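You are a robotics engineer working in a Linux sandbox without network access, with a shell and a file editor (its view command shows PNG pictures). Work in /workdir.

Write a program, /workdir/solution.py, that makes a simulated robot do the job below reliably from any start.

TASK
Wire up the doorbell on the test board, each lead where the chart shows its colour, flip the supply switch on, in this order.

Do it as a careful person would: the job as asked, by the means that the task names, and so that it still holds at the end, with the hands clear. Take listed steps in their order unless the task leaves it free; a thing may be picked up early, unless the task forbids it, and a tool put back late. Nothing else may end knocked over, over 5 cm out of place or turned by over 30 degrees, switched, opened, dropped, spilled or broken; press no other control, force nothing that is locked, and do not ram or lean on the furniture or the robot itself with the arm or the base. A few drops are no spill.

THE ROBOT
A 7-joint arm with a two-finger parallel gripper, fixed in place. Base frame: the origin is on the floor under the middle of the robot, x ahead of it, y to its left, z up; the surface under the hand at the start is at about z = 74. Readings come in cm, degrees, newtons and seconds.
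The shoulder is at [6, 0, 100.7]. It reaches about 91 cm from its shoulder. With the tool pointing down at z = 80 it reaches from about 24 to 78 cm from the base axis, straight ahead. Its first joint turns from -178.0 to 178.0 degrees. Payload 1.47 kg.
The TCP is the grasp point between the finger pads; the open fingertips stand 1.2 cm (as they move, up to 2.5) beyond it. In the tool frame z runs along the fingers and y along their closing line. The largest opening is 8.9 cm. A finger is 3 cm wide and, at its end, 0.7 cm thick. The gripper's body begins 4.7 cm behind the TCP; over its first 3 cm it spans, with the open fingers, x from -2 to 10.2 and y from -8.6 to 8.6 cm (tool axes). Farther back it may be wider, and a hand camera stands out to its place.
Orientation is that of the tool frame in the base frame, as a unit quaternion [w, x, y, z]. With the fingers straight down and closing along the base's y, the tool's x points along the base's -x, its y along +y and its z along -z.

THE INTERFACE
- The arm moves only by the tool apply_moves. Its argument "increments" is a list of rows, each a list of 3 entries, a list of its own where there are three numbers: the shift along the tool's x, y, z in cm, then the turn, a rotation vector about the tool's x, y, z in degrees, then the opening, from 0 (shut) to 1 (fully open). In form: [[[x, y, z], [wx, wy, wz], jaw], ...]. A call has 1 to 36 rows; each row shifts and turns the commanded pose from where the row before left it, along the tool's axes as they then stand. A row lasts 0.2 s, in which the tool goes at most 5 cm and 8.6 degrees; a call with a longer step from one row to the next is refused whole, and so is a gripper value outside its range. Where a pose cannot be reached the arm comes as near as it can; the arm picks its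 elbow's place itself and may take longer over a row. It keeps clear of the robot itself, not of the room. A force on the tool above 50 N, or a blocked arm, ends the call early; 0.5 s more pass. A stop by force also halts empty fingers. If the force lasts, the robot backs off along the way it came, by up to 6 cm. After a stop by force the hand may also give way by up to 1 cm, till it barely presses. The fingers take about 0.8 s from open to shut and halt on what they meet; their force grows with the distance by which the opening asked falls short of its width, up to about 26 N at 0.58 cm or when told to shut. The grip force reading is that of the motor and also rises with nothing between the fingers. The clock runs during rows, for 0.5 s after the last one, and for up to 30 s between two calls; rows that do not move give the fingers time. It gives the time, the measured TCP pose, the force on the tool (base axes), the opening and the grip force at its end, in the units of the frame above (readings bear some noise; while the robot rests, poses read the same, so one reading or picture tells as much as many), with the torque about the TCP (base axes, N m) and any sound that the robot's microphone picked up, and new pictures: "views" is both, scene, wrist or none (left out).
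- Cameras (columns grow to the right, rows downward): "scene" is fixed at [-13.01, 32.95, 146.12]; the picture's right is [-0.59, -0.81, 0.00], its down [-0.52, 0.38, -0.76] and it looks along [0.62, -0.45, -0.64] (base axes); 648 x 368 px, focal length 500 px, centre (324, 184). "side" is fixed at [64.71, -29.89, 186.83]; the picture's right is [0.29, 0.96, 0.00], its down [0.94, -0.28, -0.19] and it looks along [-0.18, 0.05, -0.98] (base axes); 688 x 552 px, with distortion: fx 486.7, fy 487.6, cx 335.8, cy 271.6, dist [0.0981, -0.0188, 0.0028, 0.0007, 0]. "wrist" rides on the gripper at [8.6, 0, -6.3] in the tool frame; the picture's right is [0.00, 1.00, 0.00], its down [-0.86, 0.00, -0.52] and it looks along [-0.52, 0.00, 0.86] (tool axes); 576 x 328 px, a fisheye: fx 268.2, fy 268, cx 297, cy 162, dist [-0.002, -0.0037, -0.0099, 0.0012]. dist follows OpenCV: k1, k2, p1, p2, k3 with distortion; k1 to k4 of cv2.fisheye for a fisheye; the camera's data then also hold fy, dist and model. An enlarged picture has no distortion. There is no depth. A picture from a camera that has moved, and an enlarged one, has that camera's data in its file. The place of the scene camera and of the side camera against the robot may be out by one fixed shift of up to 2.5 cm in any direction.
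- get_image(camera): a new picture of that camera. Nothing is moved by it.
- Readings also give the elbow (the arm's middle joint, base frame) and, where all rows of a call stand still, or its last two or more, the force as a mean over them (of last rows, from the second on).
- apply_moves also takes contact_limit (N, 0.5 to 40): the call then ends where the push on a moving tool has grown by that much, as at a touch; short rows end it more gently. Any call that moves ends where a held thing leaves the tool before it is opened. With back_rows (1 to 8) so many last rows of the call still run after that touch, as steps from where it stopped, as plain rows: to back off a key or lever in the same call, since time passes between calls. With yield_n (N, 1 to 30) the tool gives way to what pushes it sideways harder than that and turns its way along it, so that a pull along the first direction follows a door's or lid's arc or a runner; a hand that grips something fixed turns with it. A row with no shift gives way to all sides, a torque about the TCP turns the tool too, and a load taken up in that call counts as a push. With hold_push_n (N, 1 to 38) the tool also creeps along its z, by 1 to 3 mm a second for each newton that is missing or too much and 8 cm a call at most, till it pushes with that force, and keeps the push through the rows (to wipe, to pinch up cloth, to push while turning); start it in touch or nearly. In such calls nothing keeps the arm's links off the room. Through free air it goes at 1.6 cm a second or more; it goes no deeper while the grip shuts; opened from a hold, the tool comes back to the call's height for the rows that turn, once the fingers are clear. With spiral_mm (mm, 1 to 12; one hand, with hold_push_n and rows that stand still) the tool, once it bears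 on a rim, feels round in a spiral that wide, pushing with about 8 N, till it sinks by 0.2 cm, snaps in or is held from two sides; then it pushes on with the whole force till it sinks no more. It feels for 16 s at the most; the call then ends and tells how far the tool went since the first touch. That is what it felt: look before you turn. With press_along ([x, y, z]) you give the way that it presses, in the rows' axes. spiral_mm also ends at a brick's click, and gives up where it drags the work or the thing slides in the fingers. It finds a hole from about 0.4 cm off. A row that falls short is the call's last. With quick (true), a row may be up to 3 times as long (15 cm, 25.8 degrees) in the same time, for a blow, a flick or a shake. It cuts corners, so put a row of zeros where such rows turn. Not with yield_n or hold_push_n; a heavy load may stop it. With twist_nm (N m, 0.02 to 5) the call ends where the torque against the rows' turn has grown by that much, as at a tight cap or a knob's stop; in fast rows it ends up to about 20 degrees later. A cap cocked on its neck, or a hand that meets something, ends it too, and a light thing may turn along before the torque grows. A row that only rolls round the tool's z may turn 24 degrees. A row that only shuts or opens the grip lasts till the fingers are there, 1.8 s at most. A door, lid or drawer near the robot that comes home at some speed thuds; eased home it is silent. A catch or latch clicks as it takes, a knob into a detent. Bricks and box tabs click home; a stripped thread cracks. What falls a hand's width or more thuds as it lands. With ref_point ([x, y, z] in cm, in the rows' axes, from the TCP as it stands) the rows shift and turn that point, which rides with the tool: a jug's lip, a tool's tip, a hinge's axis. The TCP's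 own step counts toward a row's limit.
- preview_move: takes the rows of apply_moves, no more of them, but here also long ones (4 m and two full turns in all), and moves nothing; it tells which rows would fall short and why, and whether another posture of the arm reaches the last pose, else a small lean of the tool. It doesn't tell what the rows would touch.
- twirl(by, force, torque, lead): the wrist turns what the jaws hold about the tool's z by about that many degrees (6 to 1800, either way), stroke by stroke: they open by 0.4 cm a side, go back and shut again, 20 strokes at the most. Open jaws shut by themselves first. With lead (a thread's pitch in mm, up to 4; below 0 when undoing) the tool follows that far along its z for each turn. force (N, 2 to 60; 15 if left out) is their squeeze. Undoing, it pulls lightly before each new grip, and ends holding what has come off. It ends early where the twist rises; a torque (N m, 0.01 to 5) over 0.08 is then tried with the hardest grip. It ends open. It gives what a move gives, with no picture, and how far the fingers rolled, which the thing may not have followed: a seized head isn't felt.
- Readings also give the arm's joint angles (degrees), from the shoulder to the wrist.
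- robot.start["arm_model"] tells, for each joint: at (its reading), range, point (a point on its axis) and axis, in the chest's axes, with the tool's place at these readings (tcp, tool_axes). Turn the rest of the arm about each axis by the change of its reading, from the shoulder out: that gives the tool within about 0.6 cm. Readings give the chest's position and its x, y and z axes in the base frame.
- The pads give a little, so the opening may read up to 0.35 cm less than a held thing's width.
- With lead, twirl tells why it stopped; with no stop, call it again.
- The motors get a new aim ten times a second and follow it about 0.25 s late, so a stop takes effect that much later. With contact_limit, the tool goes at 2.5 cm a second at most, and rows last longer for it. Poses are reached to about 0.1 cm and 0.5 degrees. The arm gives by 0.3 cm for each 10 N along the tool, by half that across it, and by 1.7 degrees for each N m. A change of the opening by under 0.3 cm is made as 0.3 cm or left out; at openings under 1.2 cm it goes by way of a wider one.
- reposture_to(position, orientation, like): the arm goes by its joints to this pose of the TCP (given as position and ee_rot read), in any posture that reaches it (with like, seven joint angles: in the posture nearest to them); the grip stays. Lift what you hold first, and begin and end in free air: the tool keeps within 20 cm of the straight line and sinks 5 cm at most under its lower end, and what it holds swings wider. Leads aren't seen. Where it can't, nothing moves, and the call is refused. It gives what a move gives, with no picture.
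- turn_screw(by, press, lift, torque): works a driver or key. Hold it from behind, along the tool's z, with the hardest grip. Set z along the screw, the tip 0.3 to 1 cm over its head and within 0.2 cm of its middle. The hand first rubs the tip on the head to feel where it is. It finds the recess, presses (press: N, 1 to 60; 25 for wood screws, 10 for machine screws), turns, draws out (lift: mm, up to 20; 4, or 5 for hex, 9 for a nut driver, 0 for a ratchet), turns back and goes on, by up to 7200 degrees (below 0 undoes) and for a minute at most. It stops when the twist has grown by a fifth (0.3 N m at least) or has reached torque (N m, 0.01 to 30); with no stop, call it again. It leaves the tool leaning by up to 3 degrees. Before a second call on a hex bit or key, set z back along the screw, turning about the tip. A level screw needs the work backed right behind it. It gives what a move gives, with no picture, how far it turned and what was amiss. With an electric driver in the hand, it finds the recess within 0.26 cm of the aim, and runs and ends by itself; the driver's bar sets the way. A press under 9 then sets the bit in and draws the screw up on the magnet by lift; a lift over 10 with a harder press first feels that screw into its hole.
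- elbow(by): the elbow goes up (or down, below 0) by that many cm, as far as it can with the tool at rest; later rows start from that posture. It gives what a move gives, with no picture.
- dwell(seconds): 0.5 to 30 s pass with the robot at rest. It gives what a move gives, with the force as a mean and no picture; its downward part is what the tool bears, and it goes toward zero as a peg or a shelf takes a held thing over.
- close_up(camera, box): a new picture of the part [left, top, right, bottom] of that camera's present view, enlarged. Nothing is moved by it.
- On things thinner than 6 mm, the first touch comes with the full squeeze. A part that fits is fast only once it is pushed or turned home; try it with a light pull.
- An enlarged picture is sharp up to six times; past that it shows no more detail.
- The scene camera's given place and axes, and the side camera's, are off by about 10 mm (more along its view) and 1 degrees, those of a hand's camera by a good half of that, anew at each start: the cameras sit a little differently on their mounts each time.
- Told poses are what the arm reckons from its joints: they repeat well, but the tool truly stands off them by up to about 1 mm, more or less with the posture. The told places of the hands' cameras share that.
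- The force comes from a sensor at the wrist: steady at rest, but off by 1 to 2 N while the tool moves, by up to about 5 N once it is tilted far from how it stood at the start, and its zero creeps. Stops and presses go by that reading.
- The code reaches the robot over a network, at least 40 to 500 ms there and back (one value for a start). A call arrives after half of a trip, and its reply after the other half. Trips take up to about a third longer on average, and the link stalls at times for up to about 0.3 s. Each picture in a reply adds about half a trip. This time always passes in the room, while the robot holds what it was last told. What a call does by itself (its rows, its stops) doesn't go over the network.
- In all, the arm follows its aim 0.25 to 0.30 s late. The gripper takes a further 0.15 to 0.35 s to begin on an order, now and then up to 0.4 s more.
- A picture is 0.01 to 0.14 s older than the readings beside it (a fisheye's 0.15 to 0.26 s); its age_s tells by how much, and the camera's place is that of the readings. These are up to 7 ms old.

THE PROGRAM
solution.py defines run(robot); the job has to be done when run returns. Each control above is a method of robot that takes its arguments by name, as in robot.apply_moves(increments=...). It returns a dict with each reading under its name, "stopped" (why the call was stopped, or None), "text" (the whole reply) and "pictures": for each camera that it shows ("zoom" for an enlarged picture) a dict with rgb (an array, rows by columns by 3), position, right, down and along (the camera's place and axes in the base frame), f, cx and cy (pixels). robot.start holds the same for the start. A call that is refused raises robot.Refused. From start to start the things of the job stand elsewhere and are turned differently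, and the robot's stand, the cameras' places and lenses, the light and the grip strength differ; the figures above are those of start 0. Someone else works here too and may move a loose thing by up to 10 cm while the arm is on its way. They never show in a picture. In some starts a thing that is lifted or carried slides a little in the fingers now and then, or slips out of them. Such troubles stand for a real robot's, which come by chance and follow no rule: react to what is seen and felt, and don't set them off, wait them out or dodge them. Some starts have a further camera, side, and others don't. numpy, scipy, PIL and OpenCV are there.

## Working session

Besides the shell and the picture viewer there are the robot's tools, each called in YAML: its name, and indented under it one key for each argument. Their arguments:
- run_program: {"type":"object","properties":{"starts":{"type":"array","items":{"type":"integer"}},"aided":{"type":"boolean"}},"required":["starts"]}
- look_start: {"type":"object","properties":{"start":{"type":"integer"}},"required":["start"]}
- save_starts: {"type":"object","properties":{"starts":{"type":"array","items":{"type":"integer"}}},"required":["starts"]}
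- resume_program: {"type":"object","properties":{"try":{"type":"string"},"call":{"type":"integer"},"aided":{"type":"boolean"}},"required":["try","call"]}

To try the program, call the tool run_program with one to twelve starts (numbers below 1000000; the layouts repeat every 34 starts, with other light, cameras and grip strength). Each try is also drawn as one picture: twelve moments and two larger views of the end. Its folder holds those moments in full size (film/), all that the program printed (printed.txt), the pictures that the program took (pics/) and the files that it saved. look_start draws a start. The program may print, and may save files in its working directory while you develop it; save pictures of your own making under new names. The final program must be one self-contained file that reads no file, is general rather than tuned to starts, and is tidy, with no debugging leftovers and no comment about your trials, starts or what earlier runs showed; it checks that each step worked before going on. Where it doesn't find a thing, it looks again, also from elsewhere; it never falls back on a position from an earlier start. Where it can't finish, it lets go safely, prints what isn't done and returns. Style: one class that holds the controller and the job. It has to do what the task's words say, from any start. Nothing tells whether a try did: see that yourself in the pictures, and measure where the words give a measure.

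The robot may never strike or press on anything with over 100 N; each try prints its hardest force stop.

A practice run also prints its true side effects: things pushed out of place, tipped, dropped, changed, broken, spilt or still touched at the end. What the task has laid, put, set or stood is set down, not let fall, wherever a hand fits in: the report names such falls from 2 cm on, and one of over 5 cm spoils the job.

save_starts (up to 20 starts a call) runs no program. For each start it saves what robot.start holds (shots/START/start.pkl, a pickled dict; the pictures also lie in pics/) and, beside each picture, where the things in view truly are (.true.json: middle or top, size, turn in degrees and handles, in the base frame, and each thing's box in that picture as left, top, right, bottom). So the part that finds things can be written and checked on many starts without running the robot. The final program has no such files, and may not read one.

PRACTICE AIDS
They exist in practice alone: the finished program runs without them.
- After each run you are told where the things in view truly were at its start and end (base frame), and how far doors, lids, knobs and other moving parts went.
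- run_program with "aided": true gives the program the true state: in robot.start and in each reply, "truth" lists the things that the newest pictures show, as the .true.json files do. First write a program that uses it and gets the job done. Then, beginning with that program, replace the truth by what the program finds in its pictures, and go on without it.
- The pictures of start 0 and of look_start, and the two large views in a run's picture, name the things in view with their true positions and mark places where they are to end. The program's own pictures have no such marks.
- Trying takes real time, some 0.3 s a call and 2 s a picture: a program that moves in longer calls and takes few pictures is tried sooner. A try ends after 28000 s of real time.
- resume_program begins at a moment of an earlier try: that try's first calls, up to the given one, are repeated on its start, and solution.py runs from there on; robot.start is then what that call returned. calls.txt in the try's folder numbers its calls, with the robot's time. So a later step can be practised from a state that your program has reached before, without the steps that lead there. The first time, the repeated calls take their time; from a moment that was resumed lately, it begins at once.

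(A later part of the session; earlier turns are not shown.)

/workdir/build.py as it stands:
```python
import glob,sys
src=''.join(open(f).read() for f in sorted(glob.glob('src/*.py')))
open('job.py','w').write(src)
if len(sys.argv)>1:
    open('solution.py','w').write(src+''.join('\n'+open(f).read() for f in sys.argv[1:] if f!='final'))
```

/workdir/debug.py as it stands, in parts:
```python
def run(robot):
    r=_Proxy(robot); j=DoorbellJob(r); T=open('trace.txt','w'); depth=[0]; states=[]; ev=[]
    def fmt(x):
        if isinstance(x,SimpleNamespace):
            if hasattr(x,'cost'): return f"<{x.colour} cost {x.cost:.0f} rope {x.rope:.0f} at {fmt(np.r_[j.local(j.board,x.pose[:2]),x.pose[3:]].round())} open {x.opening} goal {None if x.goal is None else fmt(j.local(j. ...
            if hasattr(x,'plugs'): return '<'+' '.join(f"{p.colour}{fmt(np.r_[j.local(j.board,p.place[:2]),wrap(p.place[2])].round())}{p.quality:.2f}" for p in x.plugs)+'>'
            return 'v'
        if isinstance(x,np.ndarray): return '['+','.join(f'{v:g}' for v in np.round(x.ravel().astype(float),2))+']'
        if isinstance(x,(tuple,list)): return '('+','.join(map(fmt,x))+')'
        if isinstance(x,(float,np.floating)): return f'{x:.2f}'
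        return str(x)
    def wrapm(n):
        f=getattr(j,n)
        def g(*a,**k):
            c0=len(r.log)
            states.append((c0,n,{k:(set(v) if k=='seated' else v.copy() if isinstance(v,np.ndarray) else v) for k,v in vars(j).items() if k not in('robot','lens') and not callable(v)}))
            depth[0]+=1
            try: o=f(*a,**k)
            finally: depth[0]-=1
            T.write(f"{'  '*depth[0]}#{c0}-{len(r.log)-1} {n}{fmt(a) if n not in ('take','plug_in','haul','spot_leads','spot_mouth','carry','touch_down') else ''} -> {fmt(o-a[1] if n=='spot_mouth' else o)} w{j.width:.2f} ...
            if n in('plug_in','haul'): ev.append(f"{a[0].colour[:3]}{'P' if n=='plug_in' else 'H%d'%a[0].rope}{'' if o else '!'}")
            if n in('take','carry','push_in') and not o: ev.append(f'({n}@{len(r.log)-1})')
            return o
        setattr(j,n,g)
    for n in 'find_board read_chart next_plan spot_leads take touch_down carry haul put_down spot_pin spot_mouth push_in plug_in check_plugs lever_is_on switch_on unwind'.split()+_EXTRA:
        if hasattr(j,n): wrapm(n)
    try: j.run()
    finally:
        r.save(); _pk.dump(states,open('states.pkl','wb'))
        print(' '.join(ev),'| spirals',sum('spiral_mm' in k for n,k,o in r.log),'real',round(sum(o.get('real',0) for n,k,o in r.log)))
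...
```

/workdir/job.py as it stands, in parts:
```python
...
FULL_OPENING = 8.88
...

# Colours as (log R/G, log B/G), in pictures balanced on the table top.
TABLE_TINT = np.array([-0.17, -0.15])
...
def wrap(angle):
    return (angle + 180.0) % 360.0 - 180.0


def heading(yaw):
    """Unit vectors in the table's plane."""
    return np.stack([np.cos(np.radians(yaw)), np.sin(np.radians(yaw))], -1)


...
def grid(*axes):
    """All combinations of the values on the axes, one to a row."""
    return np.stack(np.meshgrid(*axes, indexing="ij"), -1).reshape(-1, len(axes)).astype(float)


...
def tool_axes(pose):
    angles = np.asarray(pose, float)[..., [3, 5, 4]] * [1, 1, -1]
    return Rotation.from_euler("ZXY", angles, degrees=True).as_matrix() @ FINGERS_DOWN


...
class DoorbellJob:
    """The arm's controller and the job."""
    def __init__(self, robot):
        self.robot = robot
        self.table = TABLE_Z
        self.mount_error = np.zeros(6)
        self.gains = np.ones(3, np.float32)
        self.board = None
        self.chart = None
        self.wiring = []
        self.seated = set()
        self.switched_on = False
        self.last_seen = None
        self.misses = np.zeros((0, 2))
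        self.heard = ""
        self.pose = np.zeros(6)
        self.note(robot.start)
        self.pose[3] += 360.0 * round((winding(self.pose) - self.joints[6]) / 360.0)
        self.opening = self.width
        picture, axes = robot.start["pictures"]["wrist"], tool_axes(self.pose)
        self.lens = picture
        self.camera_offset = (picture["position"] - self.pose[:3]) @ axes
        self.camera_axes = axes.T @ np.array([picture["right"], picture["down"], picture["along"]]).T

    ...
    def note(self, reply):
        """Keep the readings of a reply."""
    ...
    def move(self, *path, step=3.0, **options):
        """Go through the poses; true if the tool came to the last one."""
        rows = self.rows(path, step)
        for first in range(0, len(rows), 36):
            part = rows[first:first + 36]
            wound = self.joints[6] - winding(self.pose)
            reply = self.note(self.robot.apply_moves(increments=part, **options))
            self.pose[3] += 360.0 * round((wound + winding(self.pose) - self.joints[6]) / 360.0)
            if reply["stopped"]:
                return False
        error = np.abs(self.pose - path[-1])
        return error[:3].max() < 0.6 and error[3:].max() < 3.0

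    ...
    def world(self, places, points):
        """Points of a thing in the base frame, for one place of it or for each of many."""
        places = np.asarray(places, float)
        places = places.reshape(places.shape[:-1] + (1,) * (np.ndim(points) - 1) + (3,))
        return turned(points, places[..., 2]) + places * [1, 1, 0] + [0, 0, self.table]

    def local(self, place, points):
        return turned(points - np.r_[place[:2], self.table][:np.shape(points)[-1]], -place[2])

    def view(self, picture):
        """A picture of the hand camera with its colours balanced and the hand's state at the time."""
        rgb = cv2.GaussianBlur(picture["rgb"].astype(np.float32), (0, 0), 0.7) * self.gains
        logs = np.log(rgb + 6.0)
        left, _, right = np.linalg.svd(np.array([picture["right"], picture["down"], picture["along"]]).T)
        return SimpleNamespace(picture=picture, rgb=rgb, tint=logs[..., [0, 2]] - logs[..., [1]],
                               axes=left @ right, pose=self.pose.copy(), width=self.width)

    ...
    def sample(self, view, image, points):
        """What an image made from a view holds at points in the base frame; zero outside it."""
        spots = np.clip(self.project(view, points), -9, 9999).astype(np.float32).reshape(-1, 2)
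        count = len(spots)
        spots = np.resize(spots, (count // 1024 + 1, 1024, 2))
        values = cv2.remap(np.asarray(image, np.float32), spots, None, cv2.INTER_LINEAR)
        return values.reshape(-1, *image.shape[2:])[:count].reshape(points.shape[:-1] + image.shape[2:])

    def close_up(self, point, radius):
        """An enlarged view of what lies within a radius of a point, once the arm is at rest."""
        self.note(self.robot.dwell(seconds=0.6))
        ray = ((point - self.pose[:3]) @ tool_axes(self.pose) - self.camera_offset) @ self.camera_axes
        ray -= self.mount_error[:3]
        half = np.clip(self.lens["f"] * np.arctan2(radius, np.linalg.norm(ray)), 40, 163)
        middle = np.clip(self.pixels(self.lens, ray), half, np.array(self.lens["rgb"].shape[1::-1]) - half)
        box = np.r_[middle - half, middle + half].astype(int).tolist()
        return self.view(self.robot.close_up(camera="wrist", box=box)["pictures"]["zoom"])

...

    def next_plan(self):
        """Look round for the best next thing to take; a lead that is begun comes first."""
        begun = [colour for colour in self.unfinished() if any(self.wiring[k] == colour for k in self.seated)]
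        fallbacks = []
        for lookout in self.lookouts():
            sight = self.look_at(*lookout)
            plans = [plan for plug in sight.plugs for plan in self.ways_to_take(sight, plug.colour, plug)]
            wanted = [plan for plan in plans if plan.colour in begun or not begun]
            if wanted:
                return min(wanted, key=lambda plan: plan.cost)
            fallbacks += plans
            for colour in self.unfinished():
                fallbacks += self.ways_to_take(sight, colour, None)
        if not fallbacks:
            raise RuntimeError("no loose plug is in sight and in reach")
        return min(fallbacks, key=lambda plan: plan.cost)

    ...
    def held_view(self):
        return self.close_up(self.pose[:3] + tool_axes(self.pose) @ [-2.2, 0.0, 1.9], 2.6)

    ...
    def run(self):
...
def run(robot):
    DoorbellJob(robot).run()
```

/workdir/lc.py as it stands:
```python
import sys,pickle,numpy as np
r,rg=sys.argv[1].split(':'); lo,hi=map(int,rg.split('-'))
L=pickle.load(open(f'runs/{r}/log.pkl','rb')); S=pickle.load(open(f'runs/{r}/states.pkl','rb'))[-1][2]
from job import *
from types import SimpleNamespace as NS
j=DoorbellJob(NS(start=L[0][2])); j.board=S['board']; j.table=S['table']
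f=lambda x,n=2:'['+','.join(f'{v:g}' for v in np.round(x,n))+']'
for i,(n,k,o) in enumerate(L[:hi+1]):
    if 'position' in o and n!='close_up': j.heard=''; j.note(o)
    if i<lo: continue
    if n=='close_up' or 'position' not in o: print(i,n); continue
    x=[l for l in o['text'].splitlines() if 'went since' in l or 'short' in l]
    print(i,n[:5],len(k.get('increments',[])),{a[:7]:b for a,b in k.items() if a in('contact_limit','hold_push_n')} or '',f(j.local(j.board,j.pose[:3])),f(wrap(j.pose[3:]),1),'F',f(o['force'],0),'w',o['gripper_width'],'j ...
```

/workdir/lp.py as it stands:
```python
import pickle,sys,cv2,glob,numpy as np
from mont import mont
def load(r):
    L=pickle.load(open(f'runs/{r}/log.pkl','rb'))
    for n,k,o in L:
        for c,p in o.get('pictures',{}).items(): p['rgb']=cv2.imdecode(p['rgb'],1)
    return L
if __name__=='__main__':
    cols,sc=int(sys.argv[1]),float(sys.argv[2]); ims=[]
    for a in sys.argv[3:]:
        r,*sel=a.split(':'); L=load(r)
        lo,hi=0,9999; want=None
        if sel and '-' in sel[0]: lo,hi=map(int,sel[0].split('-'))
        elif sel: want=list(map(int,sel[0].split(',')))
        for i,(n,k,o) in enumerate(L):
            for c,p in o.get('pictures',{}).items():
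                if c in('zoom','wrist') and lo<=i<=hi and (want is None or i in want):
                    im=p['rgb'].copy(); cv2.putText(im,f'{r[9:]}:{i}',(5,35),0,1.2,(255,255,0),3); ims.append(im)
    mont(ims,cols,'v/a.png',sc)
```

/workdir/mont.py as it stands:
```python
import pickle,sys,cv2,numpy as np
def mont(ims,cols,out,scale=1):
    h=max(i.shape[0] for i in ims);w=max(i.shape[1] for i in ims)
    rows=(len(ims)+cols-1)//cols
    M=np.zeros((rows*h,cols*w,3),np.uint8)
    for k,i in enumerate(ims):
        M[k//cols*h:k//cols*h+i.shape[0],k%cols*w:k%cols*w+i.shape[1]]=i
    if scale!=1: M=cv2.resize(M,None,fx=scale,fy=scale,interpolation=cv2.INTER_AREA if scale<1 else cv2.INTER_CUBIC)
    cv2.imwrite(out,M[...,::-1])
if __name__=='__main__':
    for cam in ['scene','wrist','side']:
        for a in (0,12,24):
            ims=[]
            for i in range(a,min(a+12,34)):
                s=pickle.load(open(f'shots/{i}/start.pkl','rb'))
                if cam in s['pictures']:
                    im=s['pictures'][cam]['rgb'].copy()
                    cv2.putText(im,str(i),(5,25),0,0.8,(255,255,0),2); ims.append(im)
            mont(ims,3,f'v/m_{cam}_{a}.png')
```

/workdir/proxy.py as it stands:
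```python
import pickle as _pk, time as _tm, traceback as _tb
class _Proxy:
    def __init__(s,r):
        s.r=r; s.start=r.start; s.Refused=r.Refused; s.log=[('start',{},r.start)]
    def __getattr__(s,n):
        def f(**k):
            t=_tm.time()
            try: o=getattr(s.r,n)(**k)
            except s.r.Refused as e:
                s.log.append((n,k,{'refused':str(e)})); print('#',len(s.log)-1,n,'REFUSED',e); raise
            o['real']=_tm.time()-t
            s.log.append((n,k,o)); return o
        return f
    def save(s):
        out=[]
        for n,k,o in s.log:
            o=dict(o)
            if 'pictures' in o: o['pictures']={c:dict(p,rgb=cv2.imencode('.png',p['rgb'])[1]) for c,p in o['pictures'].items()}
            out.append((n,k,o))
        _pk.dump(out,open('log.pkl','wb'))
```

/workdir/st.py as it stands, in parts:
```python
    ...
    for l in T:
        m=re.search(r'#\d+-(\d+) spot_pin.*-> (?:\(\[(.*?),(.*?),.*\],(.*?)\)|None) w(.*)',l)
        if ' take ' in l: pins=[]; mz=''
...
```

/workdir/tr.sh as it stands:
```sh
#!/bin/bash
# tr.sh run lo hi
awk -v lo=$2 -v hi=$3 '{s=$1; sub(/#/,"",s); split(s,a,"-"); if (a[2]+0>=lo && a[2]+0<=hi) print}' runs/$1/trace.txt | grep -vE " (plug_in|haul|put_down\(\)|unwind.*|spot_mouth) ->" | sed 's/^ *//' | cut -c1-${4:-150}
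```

```bash
cd /workdir && cat > mkres.py <<'E'
"""mkres.py expfile run:call ... -> solution.py that restores the job's state and runs exp(j, r)"""
import sys,pickle,base64,zlib,subprocess,numpy as np
subprocess.run(['python3','build.py'])
from job import *
from types import SimpleNamespace as NS
D={}
for a in sys.argv[2:]:
    r,c=a.split(':'); c=int(c)
    L=pickle.load(open(f'runs/{r}/log.pkl','rb')); S=pickle.load(open(f'runs/{r}/states.pkl','rb'))
    j=DoorbellJob(NS(start=L[0][2]))
    c0,_,st=[s for s in S if s[0]<=c+1][-1]; st=dict(st)
    j.pose=st['pose'].copy()
    for n,k,o in L[c0:c+1]:
        if 'position' in o and n!='close_up': j.note(o)
        if 'increments' in k: st['opening']=k['increments'][-1][2]*FULL_OPENING
    st['pose']=j.pose
    lens=dict(L[0][2]['pictures']['wrist']); lens['rgb']=cv2.imdecode(lens['rgb'],1)*0; st['lens']=lens
    clock=[o['clock'] for n,k,o in L[:c+1] if 'clock' in o][-1]
    D[a]=(j.pose[:3].tolist(),st)
dbg=open('debug.py').read().replace("r=_Proxy(robot); j=DoorbellJob(r);","r=_Proxy(robot); j=_restore(r);").replace("try: j.run()","try: exp(j,r)")
open('solution.py','w').write(open('job.py').read()+'\n'+open('proxy.py').read()+'\n'+dbg+f'''
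import base64,zlib
_D=_pk.loads(zlib.decompress(base64.b64decode({base64.b64encode(zlib.compress(pickle.dumps(D)))!r})))
def _restore(r):
    s=r.start
    if 'position' not in s: s=r.dwell(seconds=0.5)
    key=min(_D,key=lambda a:np.linalg.norm(np.array(_D[a][0])-s['position'])); st=_D[key][1]
    r.start=dict(s,pictures={{'wrist':st['lens']}}); r.log[0]=('start',{{}},r.start)
    j=DoorbellJob(r); vars(j).update(st); j.note(s); j.key=key
    return j
'''+open(sys.argv[1]).read())
E
cat > e1.py <<'E'
def exp(j,r):
    f=lambda x,n=2:'['+','.join(f'{v:g}' for v in np.round(x,n))+']'
    inward=np.r_[heading(j.board[2]),0]
    o=r.dwell(seconds=0.6); F0=np.array(o.get('mean force',o['force'])); T0=np.array(o['torque'])
    tip=np.array([-3.95,0,1.75]); F=np.zeros(3); T=np.zeros(3)
    for i in range(32):
        A=tool_axes(j.pose); depth=j.local(j.board,j.pose[:3]+A@tip)[0]
        ref=tip+[max(depth,0)/2,0,0]
        Tp=T-np.cross(A@ref,F)/100
        push=-F@inward; side=F+push*inward
        print(i,f(j.local(j.board,j.pose[:3]+A@tip)),f(wrap(j.pose[3:]),1),'F',f(F,1),'T',f(Tp*100,0),j.width,j.heard)
        if 'snap' in j.heard and push>14 or push>32: break
        shift=0.018*side+inward*(0.15 if push<2 else 0.07)
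        o=j.note(r.apply_moves(increments=[[(shift@A).tolist(),[0,0,0],0]]+[[[0,0,0],[0,0,0],0]]*2))
        F=j.force-F0; T=np.array(o['torque'])-T0
    j.held_view()
E
python3 mkres.py e1.py 010_start5:90 010_start25:112; python3 lc.py 010_start5:87-92; head -3 runs/010_start5/calls.txt; sed -n 89,91p runs/010_start5/calls.txt | cut -c1-150
```

```text
87 dwell 0  [-5.66,-14.77,7.47] [0.2,0,0] F [0,-0,-0] w 1.29 j7 147 el 130  
88 close_up
89 apply 3  [-4.94,-14.64,6.69] [0.2,0,0] F [0,-0,-0] w 1.29 j7 146 el 129  
90 apply 3  [-4.66,-14.71,6.7] [0.2,0,0] F [0,0,-0] w 1.29 j7 146 el 129  
91 apply 18 {'contact': 6.0} [-3.49,-14.67,6.73] [-0.3,-0.1,0.1] F [-1,0,-0] w 1.29 j7 147 el 129 stopped in row 18: the force o 
92 apply 29 {'contact': 24.0} [-2.71,-14.7,6.76] [-0.3,-1,0.3] F [-20,3,9] w 1.33 j7 147 el 129  
1 2.5 s apply_moves
2 4.0 s dwell
3 4.4 s close_up
89 228.6 s apply_moves
90 230.1 s apply_moves
91 234.7 s apply_moves
```

resume_program:
  try: "010_start5"
  call: 90

```text
start 5: the program ran to its end; ended at 280 s after 33 calls; force stops 0; side effects: red patch b is still touched; picture: runs/011_start5/film.png
truly, at the start (base frame, cm): patch lead middle [42.8, 42.7, 74.3]; banana plug middle [56.3, 41.5, 74.6], turned -109.0 degrees; banana plug middle [54.3, 35.6, 74.6], turned -109.0 degrees; patch lead middle [34.6, 20.2, 74.3]; banana plug middle [46.3, 27.1, 74.6], turned -73.0 degrees; banana plug middle [48.2, 21.2, 74.6], turned -73.0 degrees; patch lead middle [58.9, -20.8, 78.9]; banana plug middle [69.6, -21.9, 74.6], turned -104.0 degrees; banana plug middle [68.1, -28.0, 74.6], turned -104.0 degrees; patch lead middle [43.0, -39.7, 74.3]; banana plug middle [55.3, -45.5, 74.6], turned -128.0 degrees; banana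 plug middle [51.5, -50.4, 74.6], turned -128.0 degrees; supply switch middle [51.8, 0.7, 84.0], turned to -26.0 degrees (shut -26.0, open 26.0)
truly, at the end (base frame, cm): patch lead middle [42.8, 42.7, 74.3]; banana plug middle [56.3, 41.5, 74.6], turned -109.0 degrees; banana plug middle [54.3, 35.6, 74.6], turned -109.0 degrees; patch lead middle [34.6, 20.2, 74.3]; banana plug middle [46.3, 27.1, 74.6], turned -73.0 degrees; banana plug middle [48.2, 21.2, 74.6], turned -73.0 degrees; patch lead middle [46.5, -16.6, 78.9]; banana plug middle [64.7, -21.8, 74.7], turned 63.0 degrees; banana plug middle [45.9, -20.7, 79.0], turned -90.0 degrees; patch lead middle [34.6, -20.2, 76.7]; banana plug middle [46.3, -25.5, 79.0], turned -90.0 degrees; banana plug middle [46.3, -14.1, 79.0], turned -90.0 degrees; supply switch middle [51.8, 0.7, 84.0], turned to -26.0 degrees (shut -26.0, open 26.0); wiring chart middle [80.8, 6.3, 87.3], turned -79.0 degrees
truly, parts that move: supply switch turns from -26 (shut) to 26 (open) degrees: -26 at the start, -26 to -26 on the way, -26 at the end
0 [-0.69,-14.71,4.93] [0.2,0,0] F [0,0,0] T [0,0,0] 1.29 heard: snap
1 [-0.47,-14.71,4.94] [0.2,0,0] F [0.1,-0.1,0] T [-1,1,0] 1.29 heard: snap
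2 [-0.31,-14.66,4.94] [0.2,0,0] F [0,-0.1,0] T [-1,-1,0] 1.29 heard: snap
3 [-0.25,-14.71,4.93] [0.2,0,0] F [0.1,-0.1,-0] T [2,2,0] 1.29 heard: snap
4 [0.03,-14.74,4.91] [0.2,0,0] F [0.1,-0,0] T [1,0,0] 1.29 heard: snap
5 [0.11,-14.69,5] [0.2,0,0] F [-0,-0.1,-0.2] T [1,1,0] 1.29 heard: snap
6 [0.25,-14.68,4.99] [0.2,0,0] F [-0.4,-0.3,-0.1] T [1,-0,-1] 1.29 heard: snap
7 [0.37,-14.71,4.98] [0.3,0,0.1] F [-1.9,0.9,0.7] T [2,0,2] 1.29 heard: snap
8 [0.43,-14.7,4.97] [0.2,-0.1,0.1] F [-4,1.1,1.4] T [3,-1,1] 1.29 heard: snap
9 [0.47,-14.7,4.97] [0.2,-0.1,0.1] F [-5.2,1.3,1.9] T [-1,1,0] 1.29 heard: snap
10 [0.48,-14.69,4.99] [0.1,-0.3,0.1] F [-5.1,-0.2,-0] T [3,-2,-0] 1.29 heard: snap
11 [0.48,-14.69,4.99] [0.1,-0.3,0.1] F [-5.2,-0.2,0] T [2,-1,-0] 1.29 heard: snap
12 [0.55,-14.7,4.98] [0.1,-0.3,0.2] F [-6.4,0.3,0.3] T [3,-3,-0] 1.29 heard: snap
13 [0.81,-14.72,4.99] [0.2,-0.3,0.1] F [-2.9,-0.2,-1.7] T [3,-2,1] 1.29 heard: snap
14 [0.94,-14.7,5] [0.2,-0.1,0] F [-2.8,-0,-0.2] T [5,-4,1] 1.29 heard: snap
15 [0.99,-14.7,5.01] [0.2,-0.1,0] F [-3,0,0.3] T [5,3,1] 1.29 heard: snap
16 [1.01,-14.68,4.97] [0.2,-0.2,0.1] F [-4,0.1,0.8] T [3,1,2] 1.29 heard: snap
17 [1.01,-14.68,4.97] [0.2,-0.2,0.1] F [-4,0.2,0.8] T [3,2,0] 1.29 heard: snap
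18 [1.01,-14.68,4.97] [0.1,-0.5,0.1] F [-5.3,-0.5,0] T [4,-1,1] 1.29 heard: snap
19 [1.03,-14.68,4.97] [0.1,-0.5,0.2] F [-6.9,0.2,1] T [5,-2,1] 1.29 heard: snap
20 [1.03,-14.68,4.97] [0.1,-0.5,0.2] F [-6.9,0.2,0.9] T [3,-0,1] 1.29 heard: snap
21 [1.09,-14.69,4.99] [-0,-0.6,0.1] F [-9.1,0.4,2] T [4,1,1] 1.29 heard: snap
22 [1.09,-14.69,4.99] [-0,-0.6,0.1] F [-9.3,0.4,2.2] T [3,-0,2] 1.29 heard: snap
23 [1.11,-14.69,4.98] [-0,-0.7,0.1] F [-9.9,0.3,2.2] T [4,-1,1] 1.29 heard: snap
24 [1.14,-14.71,4.97] [-0,-0.8,0.2] F [-10.2,0.9,1] T [2,-2,1] 1.29 heard: snap
25 [1.17,-14.71,4.97] [-0.1,-0.9,0.1] F [-11.5,0,1.2] T [3,-1,1] 1.29 heard: snap
26 [1.17,-14.71,4.97] [-0.1,-0.9,0.1] F [-11.5,-0,1.3] T [4,-2,1] 1.29 heard: snap
27 [1.22,-14.71,4.98] [-0,-0.9,0.2] F [-13.3,0.7,2.2] T [4,2,2] 1.29 heard: snap
28 [1.22,-14.72,4.97] [-0.1,-1.1,0.2] F [-12.9,0.5,0.4] T [3,-4,1] 1.29 heard: snap
29 [1.24,-14.72,4.97] [-0.3,-1.1,0.2] F [-13.5,-0.5,0.4] T [2,-2,1] 1.29 heard: snap
30 [1.29,-14.7,5] [-0.2,-1.1,0.2] F [-14.8,0.1,1.1] T [4,-3,1] 1.29 heard: snap
 | spirals 0 real 37
```

```bash
cd /workdir && sed -i "s/    tip=np.array(\[-3.95,0,1.75\]);/    j.heard=''; tip=np.array([-3.95,0,1.75]);/; s/(0.15 if push<2 else 0.07)/(0.3 if push<1 else 0.15)/; s/ and push>14 or/ and push>20 or/" e1.py && python3 mkres.py e1.py 010_start5:90 010_start25:112
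```

```text
(no output)
```

resume_program:
  try: "010_start5"
  call: 90

```text
start 5: the program ran to its end; ended at 266 s after 24 calls; force stops 0; side effects: red patch b is still touched; picture: runs/012_start5/film.png
truly, at the start (base frame, cm): patch lead middle [42.8, 42.7, 74.3]; banana plug middle [56.3, 41.5, 74.6], turned -109.0 degrees; banana plug middle [54.3, 35.6, 74.6], turned -109.0 degrees; patch lead middle [34.6, 20.2, 74.3]; banana plug middle [46.3, 27.1, 74.6], turned -73.0 degrees; banana plug middle [48.2, 21.2, 74.6], turned -73.0 degrees; patch lead middle [58.9, -20.8, 78.9]; banana plug middle [69.6, -21.9, 74.6], turned -104.0 degrees; banana plug middle [68.1, -28.0, 74.6], turned -104.0 degrees; patch lead middle [43.0, -39.7, 74.3]; banana plug middle [55.3, -45.5, 74.6], turned -128.0 degrees; banana plug middle [51.5, -50.4, 74.6], turned -128.0 degrees; supply switch middle [51.8, 0.7, 84.0], turned to -26.0 degrees (shut -26.0, open 26.0)
truly, at the end (base frame, cm): patch lead middle [42.8, 42.7, 74.3]; banana plug middle [56.3, 41.5, 74.6], turned -109.0 degrees; banana plug middle [54.3, 35.6, 74.6], turned -109.0 degrees; patch lead middle [34.6, 20.2, 74.3]; banana plug middle [46.3, 27.1, 74.6], turned -73.0 degrees; banana plug middle [48.2, 21.2, 74.6], turned -73.0 degrees; patch lead middle [46.6, -16.6, 78.9]; banana plug middle [64.7, -21.8, 74.7], turned 63.0 degrees; banana plug middle [46.3, -20.7, 79.0], turned -90.0 degrees; patch lead middle [34.6, -20.2, 76.7]; banana plug middle [46.3, -25.5, 79.0], turned -90.0 degrees; banana plug middle [46.3, -14.1, 79.0], turned -90.0 degrees; supply switch middle [51.8, 0.7, 84.0], turned to -26.0 degrees (shut -26.0, open 26.0); wiring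 chart middle [80.8, 6.3, 87.3], turned -79.0 degrees
truly, parts that move: supply switch turns from -26 (shut) to 26 (open) degrees: -26 at the start, -26 to -26 on the way, -26 at the end
0 [-0.69,-14.71,4.93] [0.2,0,0] F [0,0,0] T [0,0,0] 1.29 
1 [-0.32,-14.67,4.93] [0.2,0,0] F [0.1,-0.1,-0] T [0,0,0] 1.29 
2 [0,-14.72,4.93] [0.2,0,0] F [0,-0,-0] T [-1,-1,0] 1.29 
3 [0.24,-14.69,4.96] [0.2,0,0.1] F [-1.5,0.7,1.2] T [1,1,0] 1.29 
4 [0.38,-14.7,4.96] [0.1,0,0] F [-2.2,-0.2,0.6] T [-1,-1,-1] 1.29 
5 [0.46,-14.69,4.96] [0.2,-0.1,0.1] F [-4.2,-0,1.3] T [0,1,0] 1.29 
6 [0.5,-14.69,4.95] [0.2,-0.2,0.1] F [-4.8,-0.2,0.3] T [1,-2,0] 1.29 
7 [0.76,-14.7,4.98] [0.1,-0.2,0.1] F [-3.6,-0.7,-1] T [0,0,-1] 1.29 
8 [0.92,-14.69,4.98] [0.2,-0.1,0.1] F [-2.9,-0,0.4] T [2,0,0] 1.29 
9 [0.99,-14.68,4.97] [0.2,-0.2,0.1] F [-4.3,0.3,1.6] T [-3,7,-1] 1.29 
10 [1,-14.68,4.98] [0.2,-0.3,0.2] F [-6.2,0.8,1.2] T [2,1,-1] 1.29 
11 [1.03,-14.68,4.97] [0.1,-0.6,0.1] F [-8.3,0.6,2.2] T [-0,3,-0] 1.29 
12 [1.08,-14.69,4.98] [-0,-0.7,0.1] F [-10.8,0.5,3.2] T [1,2,0] 1.29 
13 [1.19,-14.73,4.98] [-0,-0.8,0.2] F [-11.6,1,2.1] T [1,4,1] 1.29 
14 [1.22,-14.73,4.99] [-0.1,-0.9,0.1] F [-13,0.3,2.3] T [1,2,0] 1.29 
15 [1.26,-14.71,4.96] [-0,-1,0.2] F [-15.1,1.1,3.3] T [2,5,1] 1.29 
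16 [1.66,-14.7,4.99] [-0.1,-0.9,0.1] F [-9,-0.5,-1.6] T [1,2,1] 1.29 heard: snap
17 [1.66,-14.7,4.98] [-0.1,-1.1,0.1] F [-12,-0.4,0.2] T [-0,3,3] 1.29 heard: snap
18 [1.66,-14.7,4.98] [-0.1,-1.1,0.2] F [-15,1,3.4] T [2,3,2] 1.29 heard: snap
19 [1.67,-14.7,4.98] [-0.1,-1.3,0.2] F [-16.5,0.4,2.5] T [2,2,4] 1.29 heard: snap
20 [1.68,-14.7,4.99] [-0.2,-1.4,0.3] F [-19.2,0.3,3.6] T [0,4,4] 1.29 heard: snap
21 [1.68,-14.7,4.97] [-0.2,-1.7,0.3] F [-23,0.8,4] T [3,6,4] 1.29 heard: snap
 | spirals 0 real 25
```

```bash
cd /workdir && grep -h spot_pin runs/010_start25/trace.txt | sed 's/ *#[0-9]*-//; s/spot_pin//' | tr '\n' ' ' | sed 's/(v,1.[0-9]*) ->//g; s/,1.8[0-9]\]//g' | cut -c1-1500; python3 lp.py 6 0.45 010_start5:145,149,379,404 010_start25:106,110,133,485,510,555,686 010_start11:58,62 010_start9:342,346 010_start3:328,332,617
```

```text
34  ([-4.18,0.03,1.91],1.06) w1.33 38  ([-4.2,0.06,1.91],1.10) w1.29 57  ([-4.08,0.01,1.04) w1.33 61  ([-4.26,0.04,1.18) w1.29 80  ([-4,0.04,1.08) w1.33 84  ([-4.02,0.04,1.10) w1.29 106  ([-4.1,0.05,1.08) w1.33 110  ([-4.18,0.04,1.18) w1.29 135  ([-3.64,0.01,1.91],0.42) w1.33 139  ([-3.7,0.04,1.91],0.44) w1.33 160  ([-3.9,0.03,1.91],0.48) w1.29 164  ([-3.94,0.03,1.91],0.52) w1.29 371  ([-4.2,0.02,1.12) w1.33 375  ([-4.18,0.03,1.12) w1.33 424  ([-4.14,0.02,1.04) w1.33 428  ([-4.22,0.02,1.08) w1.33 484  ([-4.08,0.02,1.06) w1.33 488  ([-4.12,-0,1.10) w1.33 513  ([-3.7,-0,1.12) w1.29 517  ([-3.66,0.04,1.22) w1.29 555  ([-3.78,0.06,0.62) w1.33 559  ([-3.74,0.05,0.64) w1.33 602  ([-3.74,0.03,0.58) w1.33 606  ([-3.72,0.05,0.60) w1.33 642  ([-3.56,0.01,0.46) w1.33 694  ([-3.32,0.03,1.91],0.46) w1.33 698  ([-5.38,0.04,1.91],0.46) w1.29 759  ([-3.58,0.04,0.64) w1.33 763  ([-3.58,0.02,0.64) w1.33 848  ([-3.36,0.03,1.91],0.86) w1.33 852  ([-3.38,0.06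,1.91],0.86) w1.33 
```

View /workdir/v/a.png

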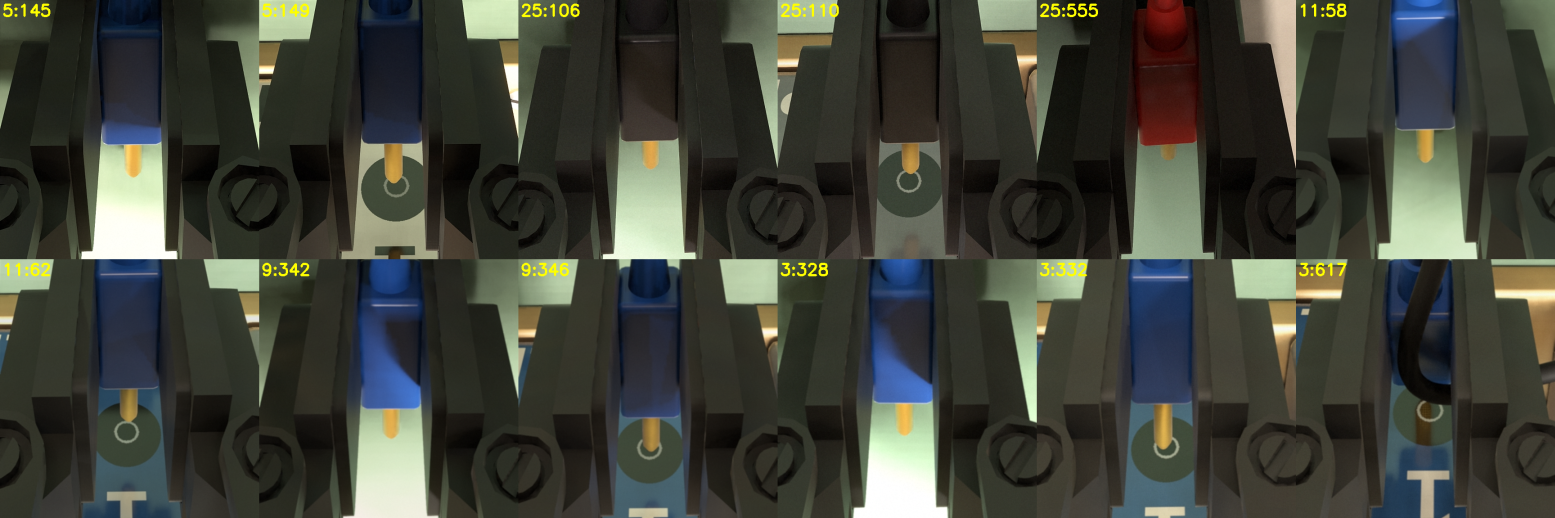

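```bash
cd /workdir && cat > sv.py <<'E'
import pickle,cv2,re,numpy as np,functools
from job import *
from types import SimpleNamespace as NS
@functools.lru_cache(4)
def raw(r): return pickle.load(open(f'runs/{r}/log.pkl','rb')),pickle.load(open(f'runs/{r}/states.pkl','rb'))
def at(r,c):
    """job state and view at call c"""
    L,S=raw(r); s=dict(L[0][2]); p=dict(s['pictures']['wrist']); p['rgb']=cv2.imdecode(p['rgb'],1); s['pictures']={'wrist':p}
    j=DoorbellJob(NS(start=s)); c0,_,st=[s for s in S if s[0]<=c+1][-1]
    vars(j).update({k:(v.copy() if hasattr(v,'copy') else v) for k,v in st.items()})
    for n,k,o in L[c0:c+1]:
        if 'position' in o and n!='close_up': j.note(o)
    v=None
    if L[c][0]=='close_up':
        p=dict(L[c][2]['pictures']['zoom']); p['rgb']=cv2.imdecode(p['rgb'],1); v=j.view(p)
    return j,v
def trace(r): return [(int(m[1]),int(m[2]),m[3],m[4]) for m in (re.match(r' *#(\d+)-(\d+) (\w+)(.*)',l) for l in open(f'runs/{r}/trace.txt')) if m]
def top(j,v,xs=(-28,28),ys=(-5,65),px=6,z=0.6):
    X,Y=np.arange(xs[1],xs[0],-1/px),np.arange(ys[1],ys[0],-1/px)
    return np.clip(j.sample(v,v.rgb,j.world(j.board,grid(X,Y,[z]))).reshape(len(X),len(Y),3),0,255).astype(np.uint8)
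E
python3 - <<'E'
import sys; sys.path.insert(0,'/workdir')
from sv import *; import glob; from mont import mont
ims=[]
for r in sorted(glob.glob('runs/010*')):
    r=r[5:]; T=trace(r); n=0
    for i,(a,b,name,rest) in enumerate(T):
        if name=='plug_in' and 'True' in rest:
            n+=1
            if n%2:
                nx=[t for t in T[i:] if t[2]=='next_plan'][:1]
                if nx and 'goal None' not in nx[0][3]:
                    j,v=at(r,nx[0][1]); y=j.local(j.board,j.pose[:2])[1]; col=re.search('<(\w+)',nx[0][3])[1]
                    im=top(j,v,ys=(0,56) if col in('blue','black') else (-56,0),px=5.5); cv2.putText(im,f"{r[9:]}:{nx[0][1]} {col} {re.search('rope (..)',nx[0][3])[1]}",(3,16),0,0.55,(255,255,0),2); ims.append(im)
print(len(ims)); mont(ims,6,'v/a.png')
E
```

```text
21<stdin>:12: SyntaxWarning: invalid escape sequence '\w'
```

View /workdir/v/a.png

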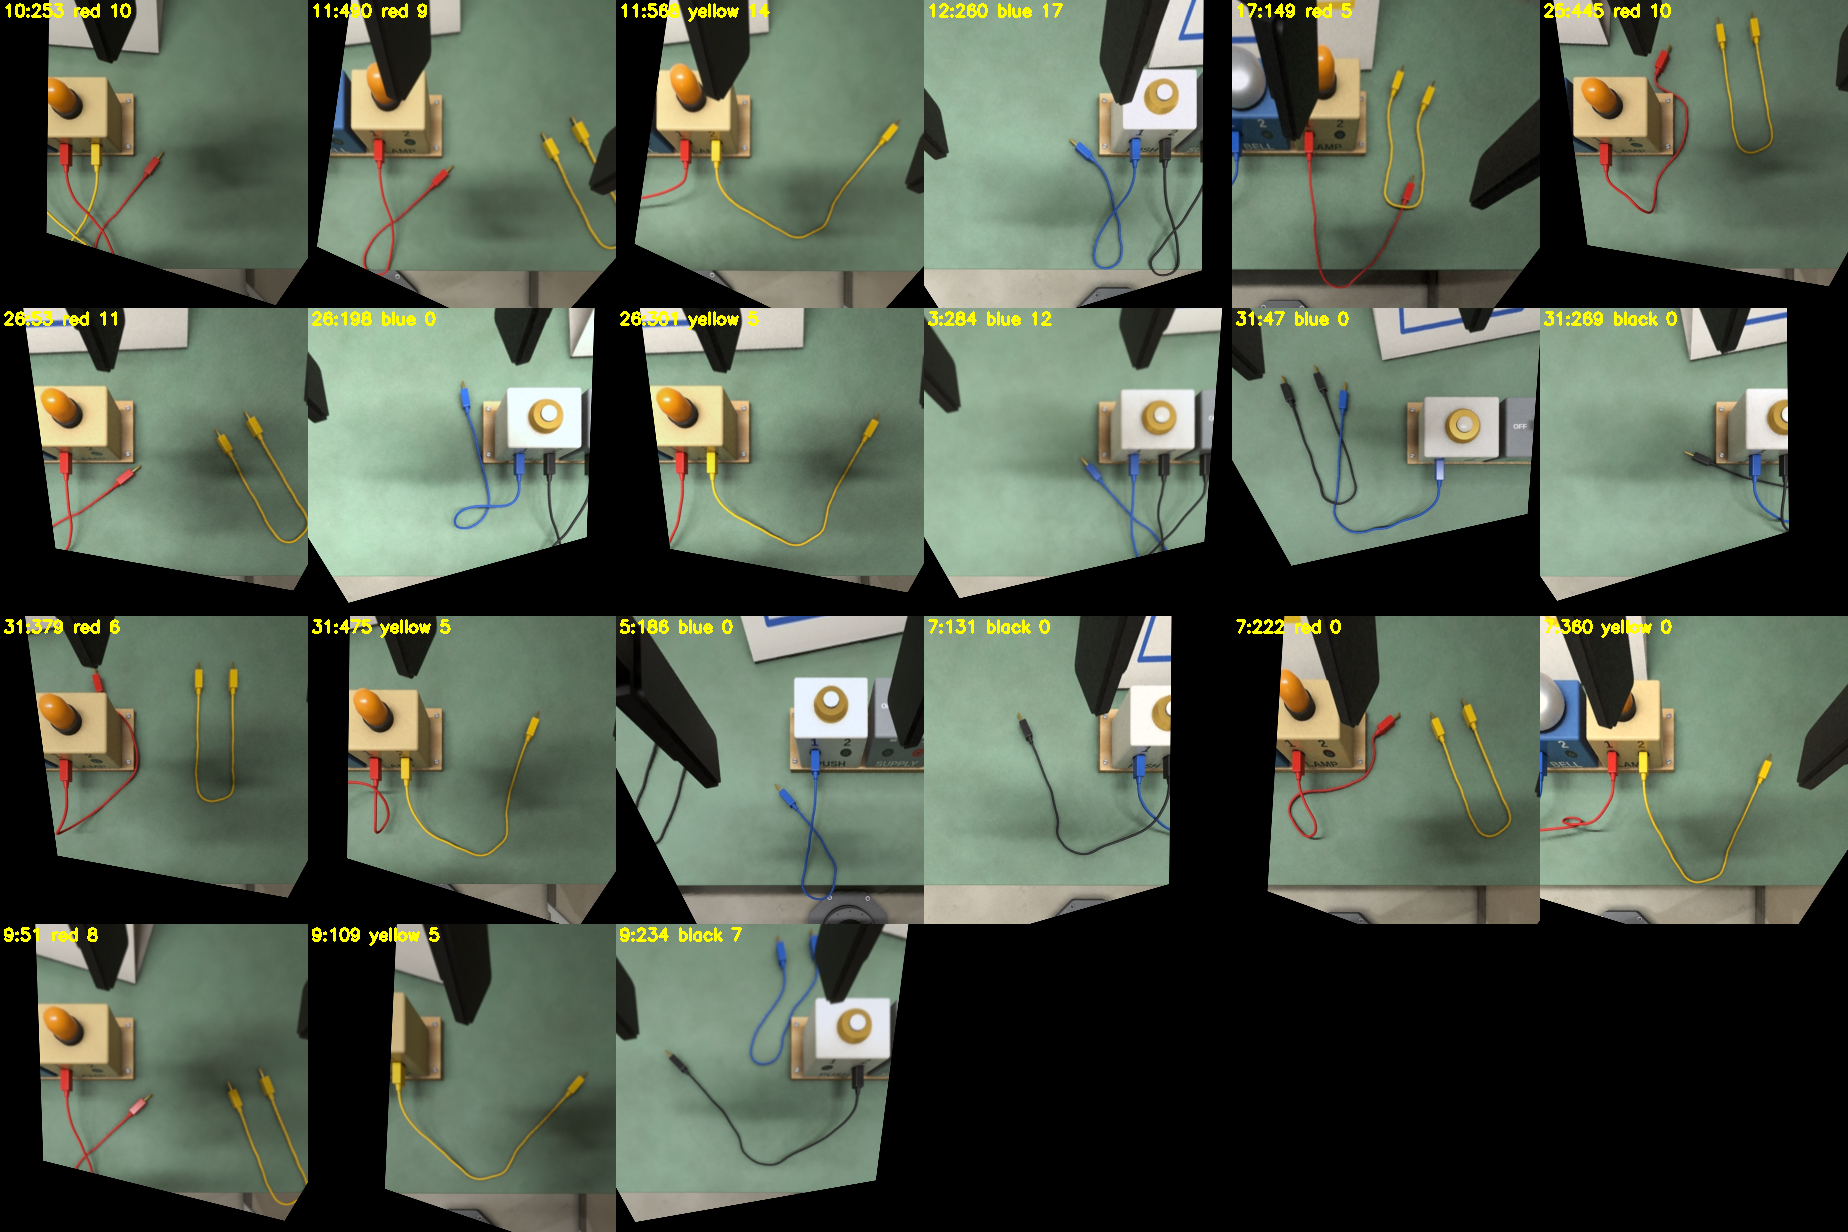

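```bash
cd /workdir && for a in 17:718-726 25:184-192; do echo == $a; python3 lc.py 010_start$a 60 | grep -v close_up | sed 's/apply //; s/{.contact.: /c/; s/}//; s/stopped in row//; s/the force on the tool//'; done; ./tr.sh 010_start7 220 275 130; ./tr.sh 010_start31 47 125 130 | grep -v touch_down
```

```text
== 17:718-726
718 2  [1.3,-30.62,2.39] [138.4,0,0] F [0,-1,1] w 2.6 j7 10 el 113  
719 1  [1.31,-30.6,2.4] [138.4,0,-0.1] F [0,-1,1] w 0.28 j7 10 el 113  
720 17 c9.0 [-13.33,-13.83,4.89] [137.5,-0.8,-0.1] F [4,-5,0] w 0.28 j7 16 el 128  14:  changed by as much  
721 8 c6.0 [-13.27,-13.81,2.82] [137.4,-0.9,-0.2] F [4,-5,2] w 0.28 j7 18 el 127  
722 1  [-13.1,-14.05,3.02] [137.2,-0.9,-0.2] F [2,-3,1] w 2.77 j7 18 el 127  
723 7  [-13.37,-13.66,13.41] [137.4,-0.7,0.2] F [4,-4,-2] w 2.77 j7 11 el 130  
724 6  [-14.88,-13.24,17.61] [135.3,-3.4,1.2] F [16,-14,-15] w 2.8 j7 12 el 130  4:  passed its limit at  
725 4  [-14.66,-13.5,20.71] [134.6,-3.9,1.6] F [1,-1,3] w 2.77 j7 12 el 130  3:  passed its limit at  
726 repos 0  [-9.43,-16.2,29.95] [137.5,0,0] F [0,-0,1] w 2.77 j7 9 el 130  
== 25:184-192
184 2  [-9.31,9.65,2.7] [148.7,-10.1,-0.1] F [-0,-0,1] w 2.55 j7 53 el 128  
185 1  [-9.33,9.65,2.79] [148.7,-10.1,-0.1] F [0,-0,1] w 0.3 j7 53 el 128  
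186 10 c9.0 [-12.19,23.4,4.6] [148.3,-10.3,-0.4] F [4,-4,1] w 0.3 j7 76 el 129  8:  changed by as much a 
187 7 c6.0 [-12.04,23.29,3.03] [148.3,-10.2,-0.3] F [7,-6,4] w 0.3 j7 77 el 128  
188 1  [-11.73,23.06,3.2] [147.7,-10.5,-0.3] F [3,-3,2] w 2.77 j7 78 el 128  
189 7  [-12.01,22.74,13.04] [147.9,-10.5,0.7] F [13,-11,-10] w 2.66 j7 69 el 130  
190 19  [-12.14,19.58,15.97] [101.8,-11.3,-1.9] F [14,-5,-12] w 7.62 j7 112 el 130  8:  passed its limit at  
191 5  [-11.2,18.66,18.77] [101.3,-12.6,-4.7] F [14,-2,-16] w 6.81 j7 112 el 130  3:  passed its limit at  
192 repos 0  [-3.49,19.77,30.01] [15.7,0.2,-0] F [-0,-0,0] w 6.92 j7 176 el 129  
#223-222 spot_leads -> <red[8,-28,-48]0.91 yellow[10,-43,22]0.99 yellow[8,-37,23]0.98> w8.84
#218-222 next_plan() -> <red cost 41 rope 0 at [8,-28,472,-10,0] open 4.2 goal [-8,-30]> w8.84
#226-225 spot_leads -> <yellow[7,-37,25]0.91> w4.16
#223-225 take -> False w4.16
#229-228 spot_leads -> <red[8,-28,-48]0.90 red[-2,-14,2]0.65 yellow[7,-37,21]0.98> w8.89
#226-228 next_plan() -> <red cost 34 rope 7 at [-8,-15,27,0,0] open 2.6 goal [-18,-6]> w8.89
#232-231 spot_leads -> <> w2.64
#232-235 touch_down -> -0.02 w2.64
#229-238 take -> False w2.60
#242-241 spot_leads -> <red[8,-28,-48]0.84> w8.84
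#239-241 next_plan() -> <red cost 87 rope 21 at [-6,-16,22,0,0] open 2.6 goal [-18,-24]> w8.84
#245-244 spot_leads -> <> w2.55
#242-244 take -> False w2.55
#248-247 spot_leads -> <red[8,-28,-48]0.86> w8.89
#245-247 next_plan() -> <red cost 105 rope 25 at [-9,-17,175,-10,0] open 2.6 goal [-16,-12]> w8.89
#251-250 spot_leads -> <> w2.60
#248-250 take -> False w2.60
#254-253 spot_leads -> <red[8,-28,-48]0.85> w8.89
#251-253 next_plan() -> <red cost 111 rope 26 at [-6,-10,343,0,0] open 2.6 goal [-16,-12]> w8.89
#259-258 spot_leads -> <> w2.55
#259-262 touch_down -> -0.02 w2.55
#254-263 take -> True w0.33
#264-264 carry -> True w0.33
#271-270 spot_leads -> <red[3,-27,-58]0.79> w8.89
#268-270 next_plan() -> <red cost 40 rope 12 at [-6,-22,133,0,0] open 2.6 goal [-18,-34]> w8.89
#274-273 spot_leads -> <red[-2,-10,0]0.72 red[-2,-11,-46]0.63> w2.64
#48-47 spot_leads -> <black[12,46,19]0.87 black[14,40,20]0.92 blue[11,36,-5]0.95> w8.88
#45-47 next_plan() -> <blue cost 39 rope 0 at [11,36,-5,10,0] open 2.6 goal [-8,44]> w8.88
#51-50 spot_leads -> <black[14,40,20]0.99 blue[11,36,-5]1.00> w2.56
#48-55 take -> True w1.33
#56-56 carry -> True w1.27
#63-62 spot_leads -> <black[11,40,-2]0.93 black[9,46,-4]0.87 blue[-2,17,-2]0.66> w8.88
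#60-62 next_plan() -> <blue cost 35 rope 10 at [-11,20,149,0,0] open 2.6 goal [-18,6]> w8.88
#68-67 spot_leads -> <> w2.64
#63-67 take -> False w2.64
#71-70 spot_leads -> <black[11,40,-2]0.83 blue[-8,44,47]0.84> w8.88
#68-70 next_plan() -> <blue cost 36 rope 6 at [-12,39,45,0,0] open 2.6 goal [-14,30]> w8.88
#74-73 spot_leads -> <blue[-8,44,48]0.99> w2.56
#71-78 take -> True w0.36
#79-79 carry -> True w0.36
#86-85 spot_leads -> <black[9,39,24]0.90 black[7,45,27]0.88 blue[-9,34,44]0.92> w8.88
#83-85 next_plan() -> <blue cost 33 rope 5 at [-13,31,-139,0,0] open 2.6 goal [-12,22]> w8.88
#91-90 spot_leads -> <blue[-9,34,43]0.85> w2.60
#86-95 take -> True w0.33
#96-96 carry -> True w0.33
#103-102 spot_leads -> <black[2,41,46]0.85 black[6,37,45]0.83 blue[-8,25,34]0.93> w8.88
#100-102 next_plan() -> <blue cost 35 rope 7 at [-15,21,-148,0,0] open 2.6 goal [-18,14]> w8.88
#106-105 spot_leads -> <> w2.60
#103-110 take -> True w0.36
#111-111 carry -> True w0.36
#118-117 spot_leads -> <black[1,31,49]0.84 black[-3,36,49]0.85 blue[-12,18,31]0.95> w8.84
#115-117 next_plan() -> <blue cost 37 rope 6 at [-17,15,-143,0,0] open 2.6 goal [-12,38]> w8.84
#121-120 spot_leads -> <> w2.60
#118-125 take -> True w0.36
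```

```bash
cd /workdir && python3 lp.py 5 0.6 010_start31:62,73,85,90,105 010_start7:225,231 010_start11:73,103,325
```

```text
(no output)
```

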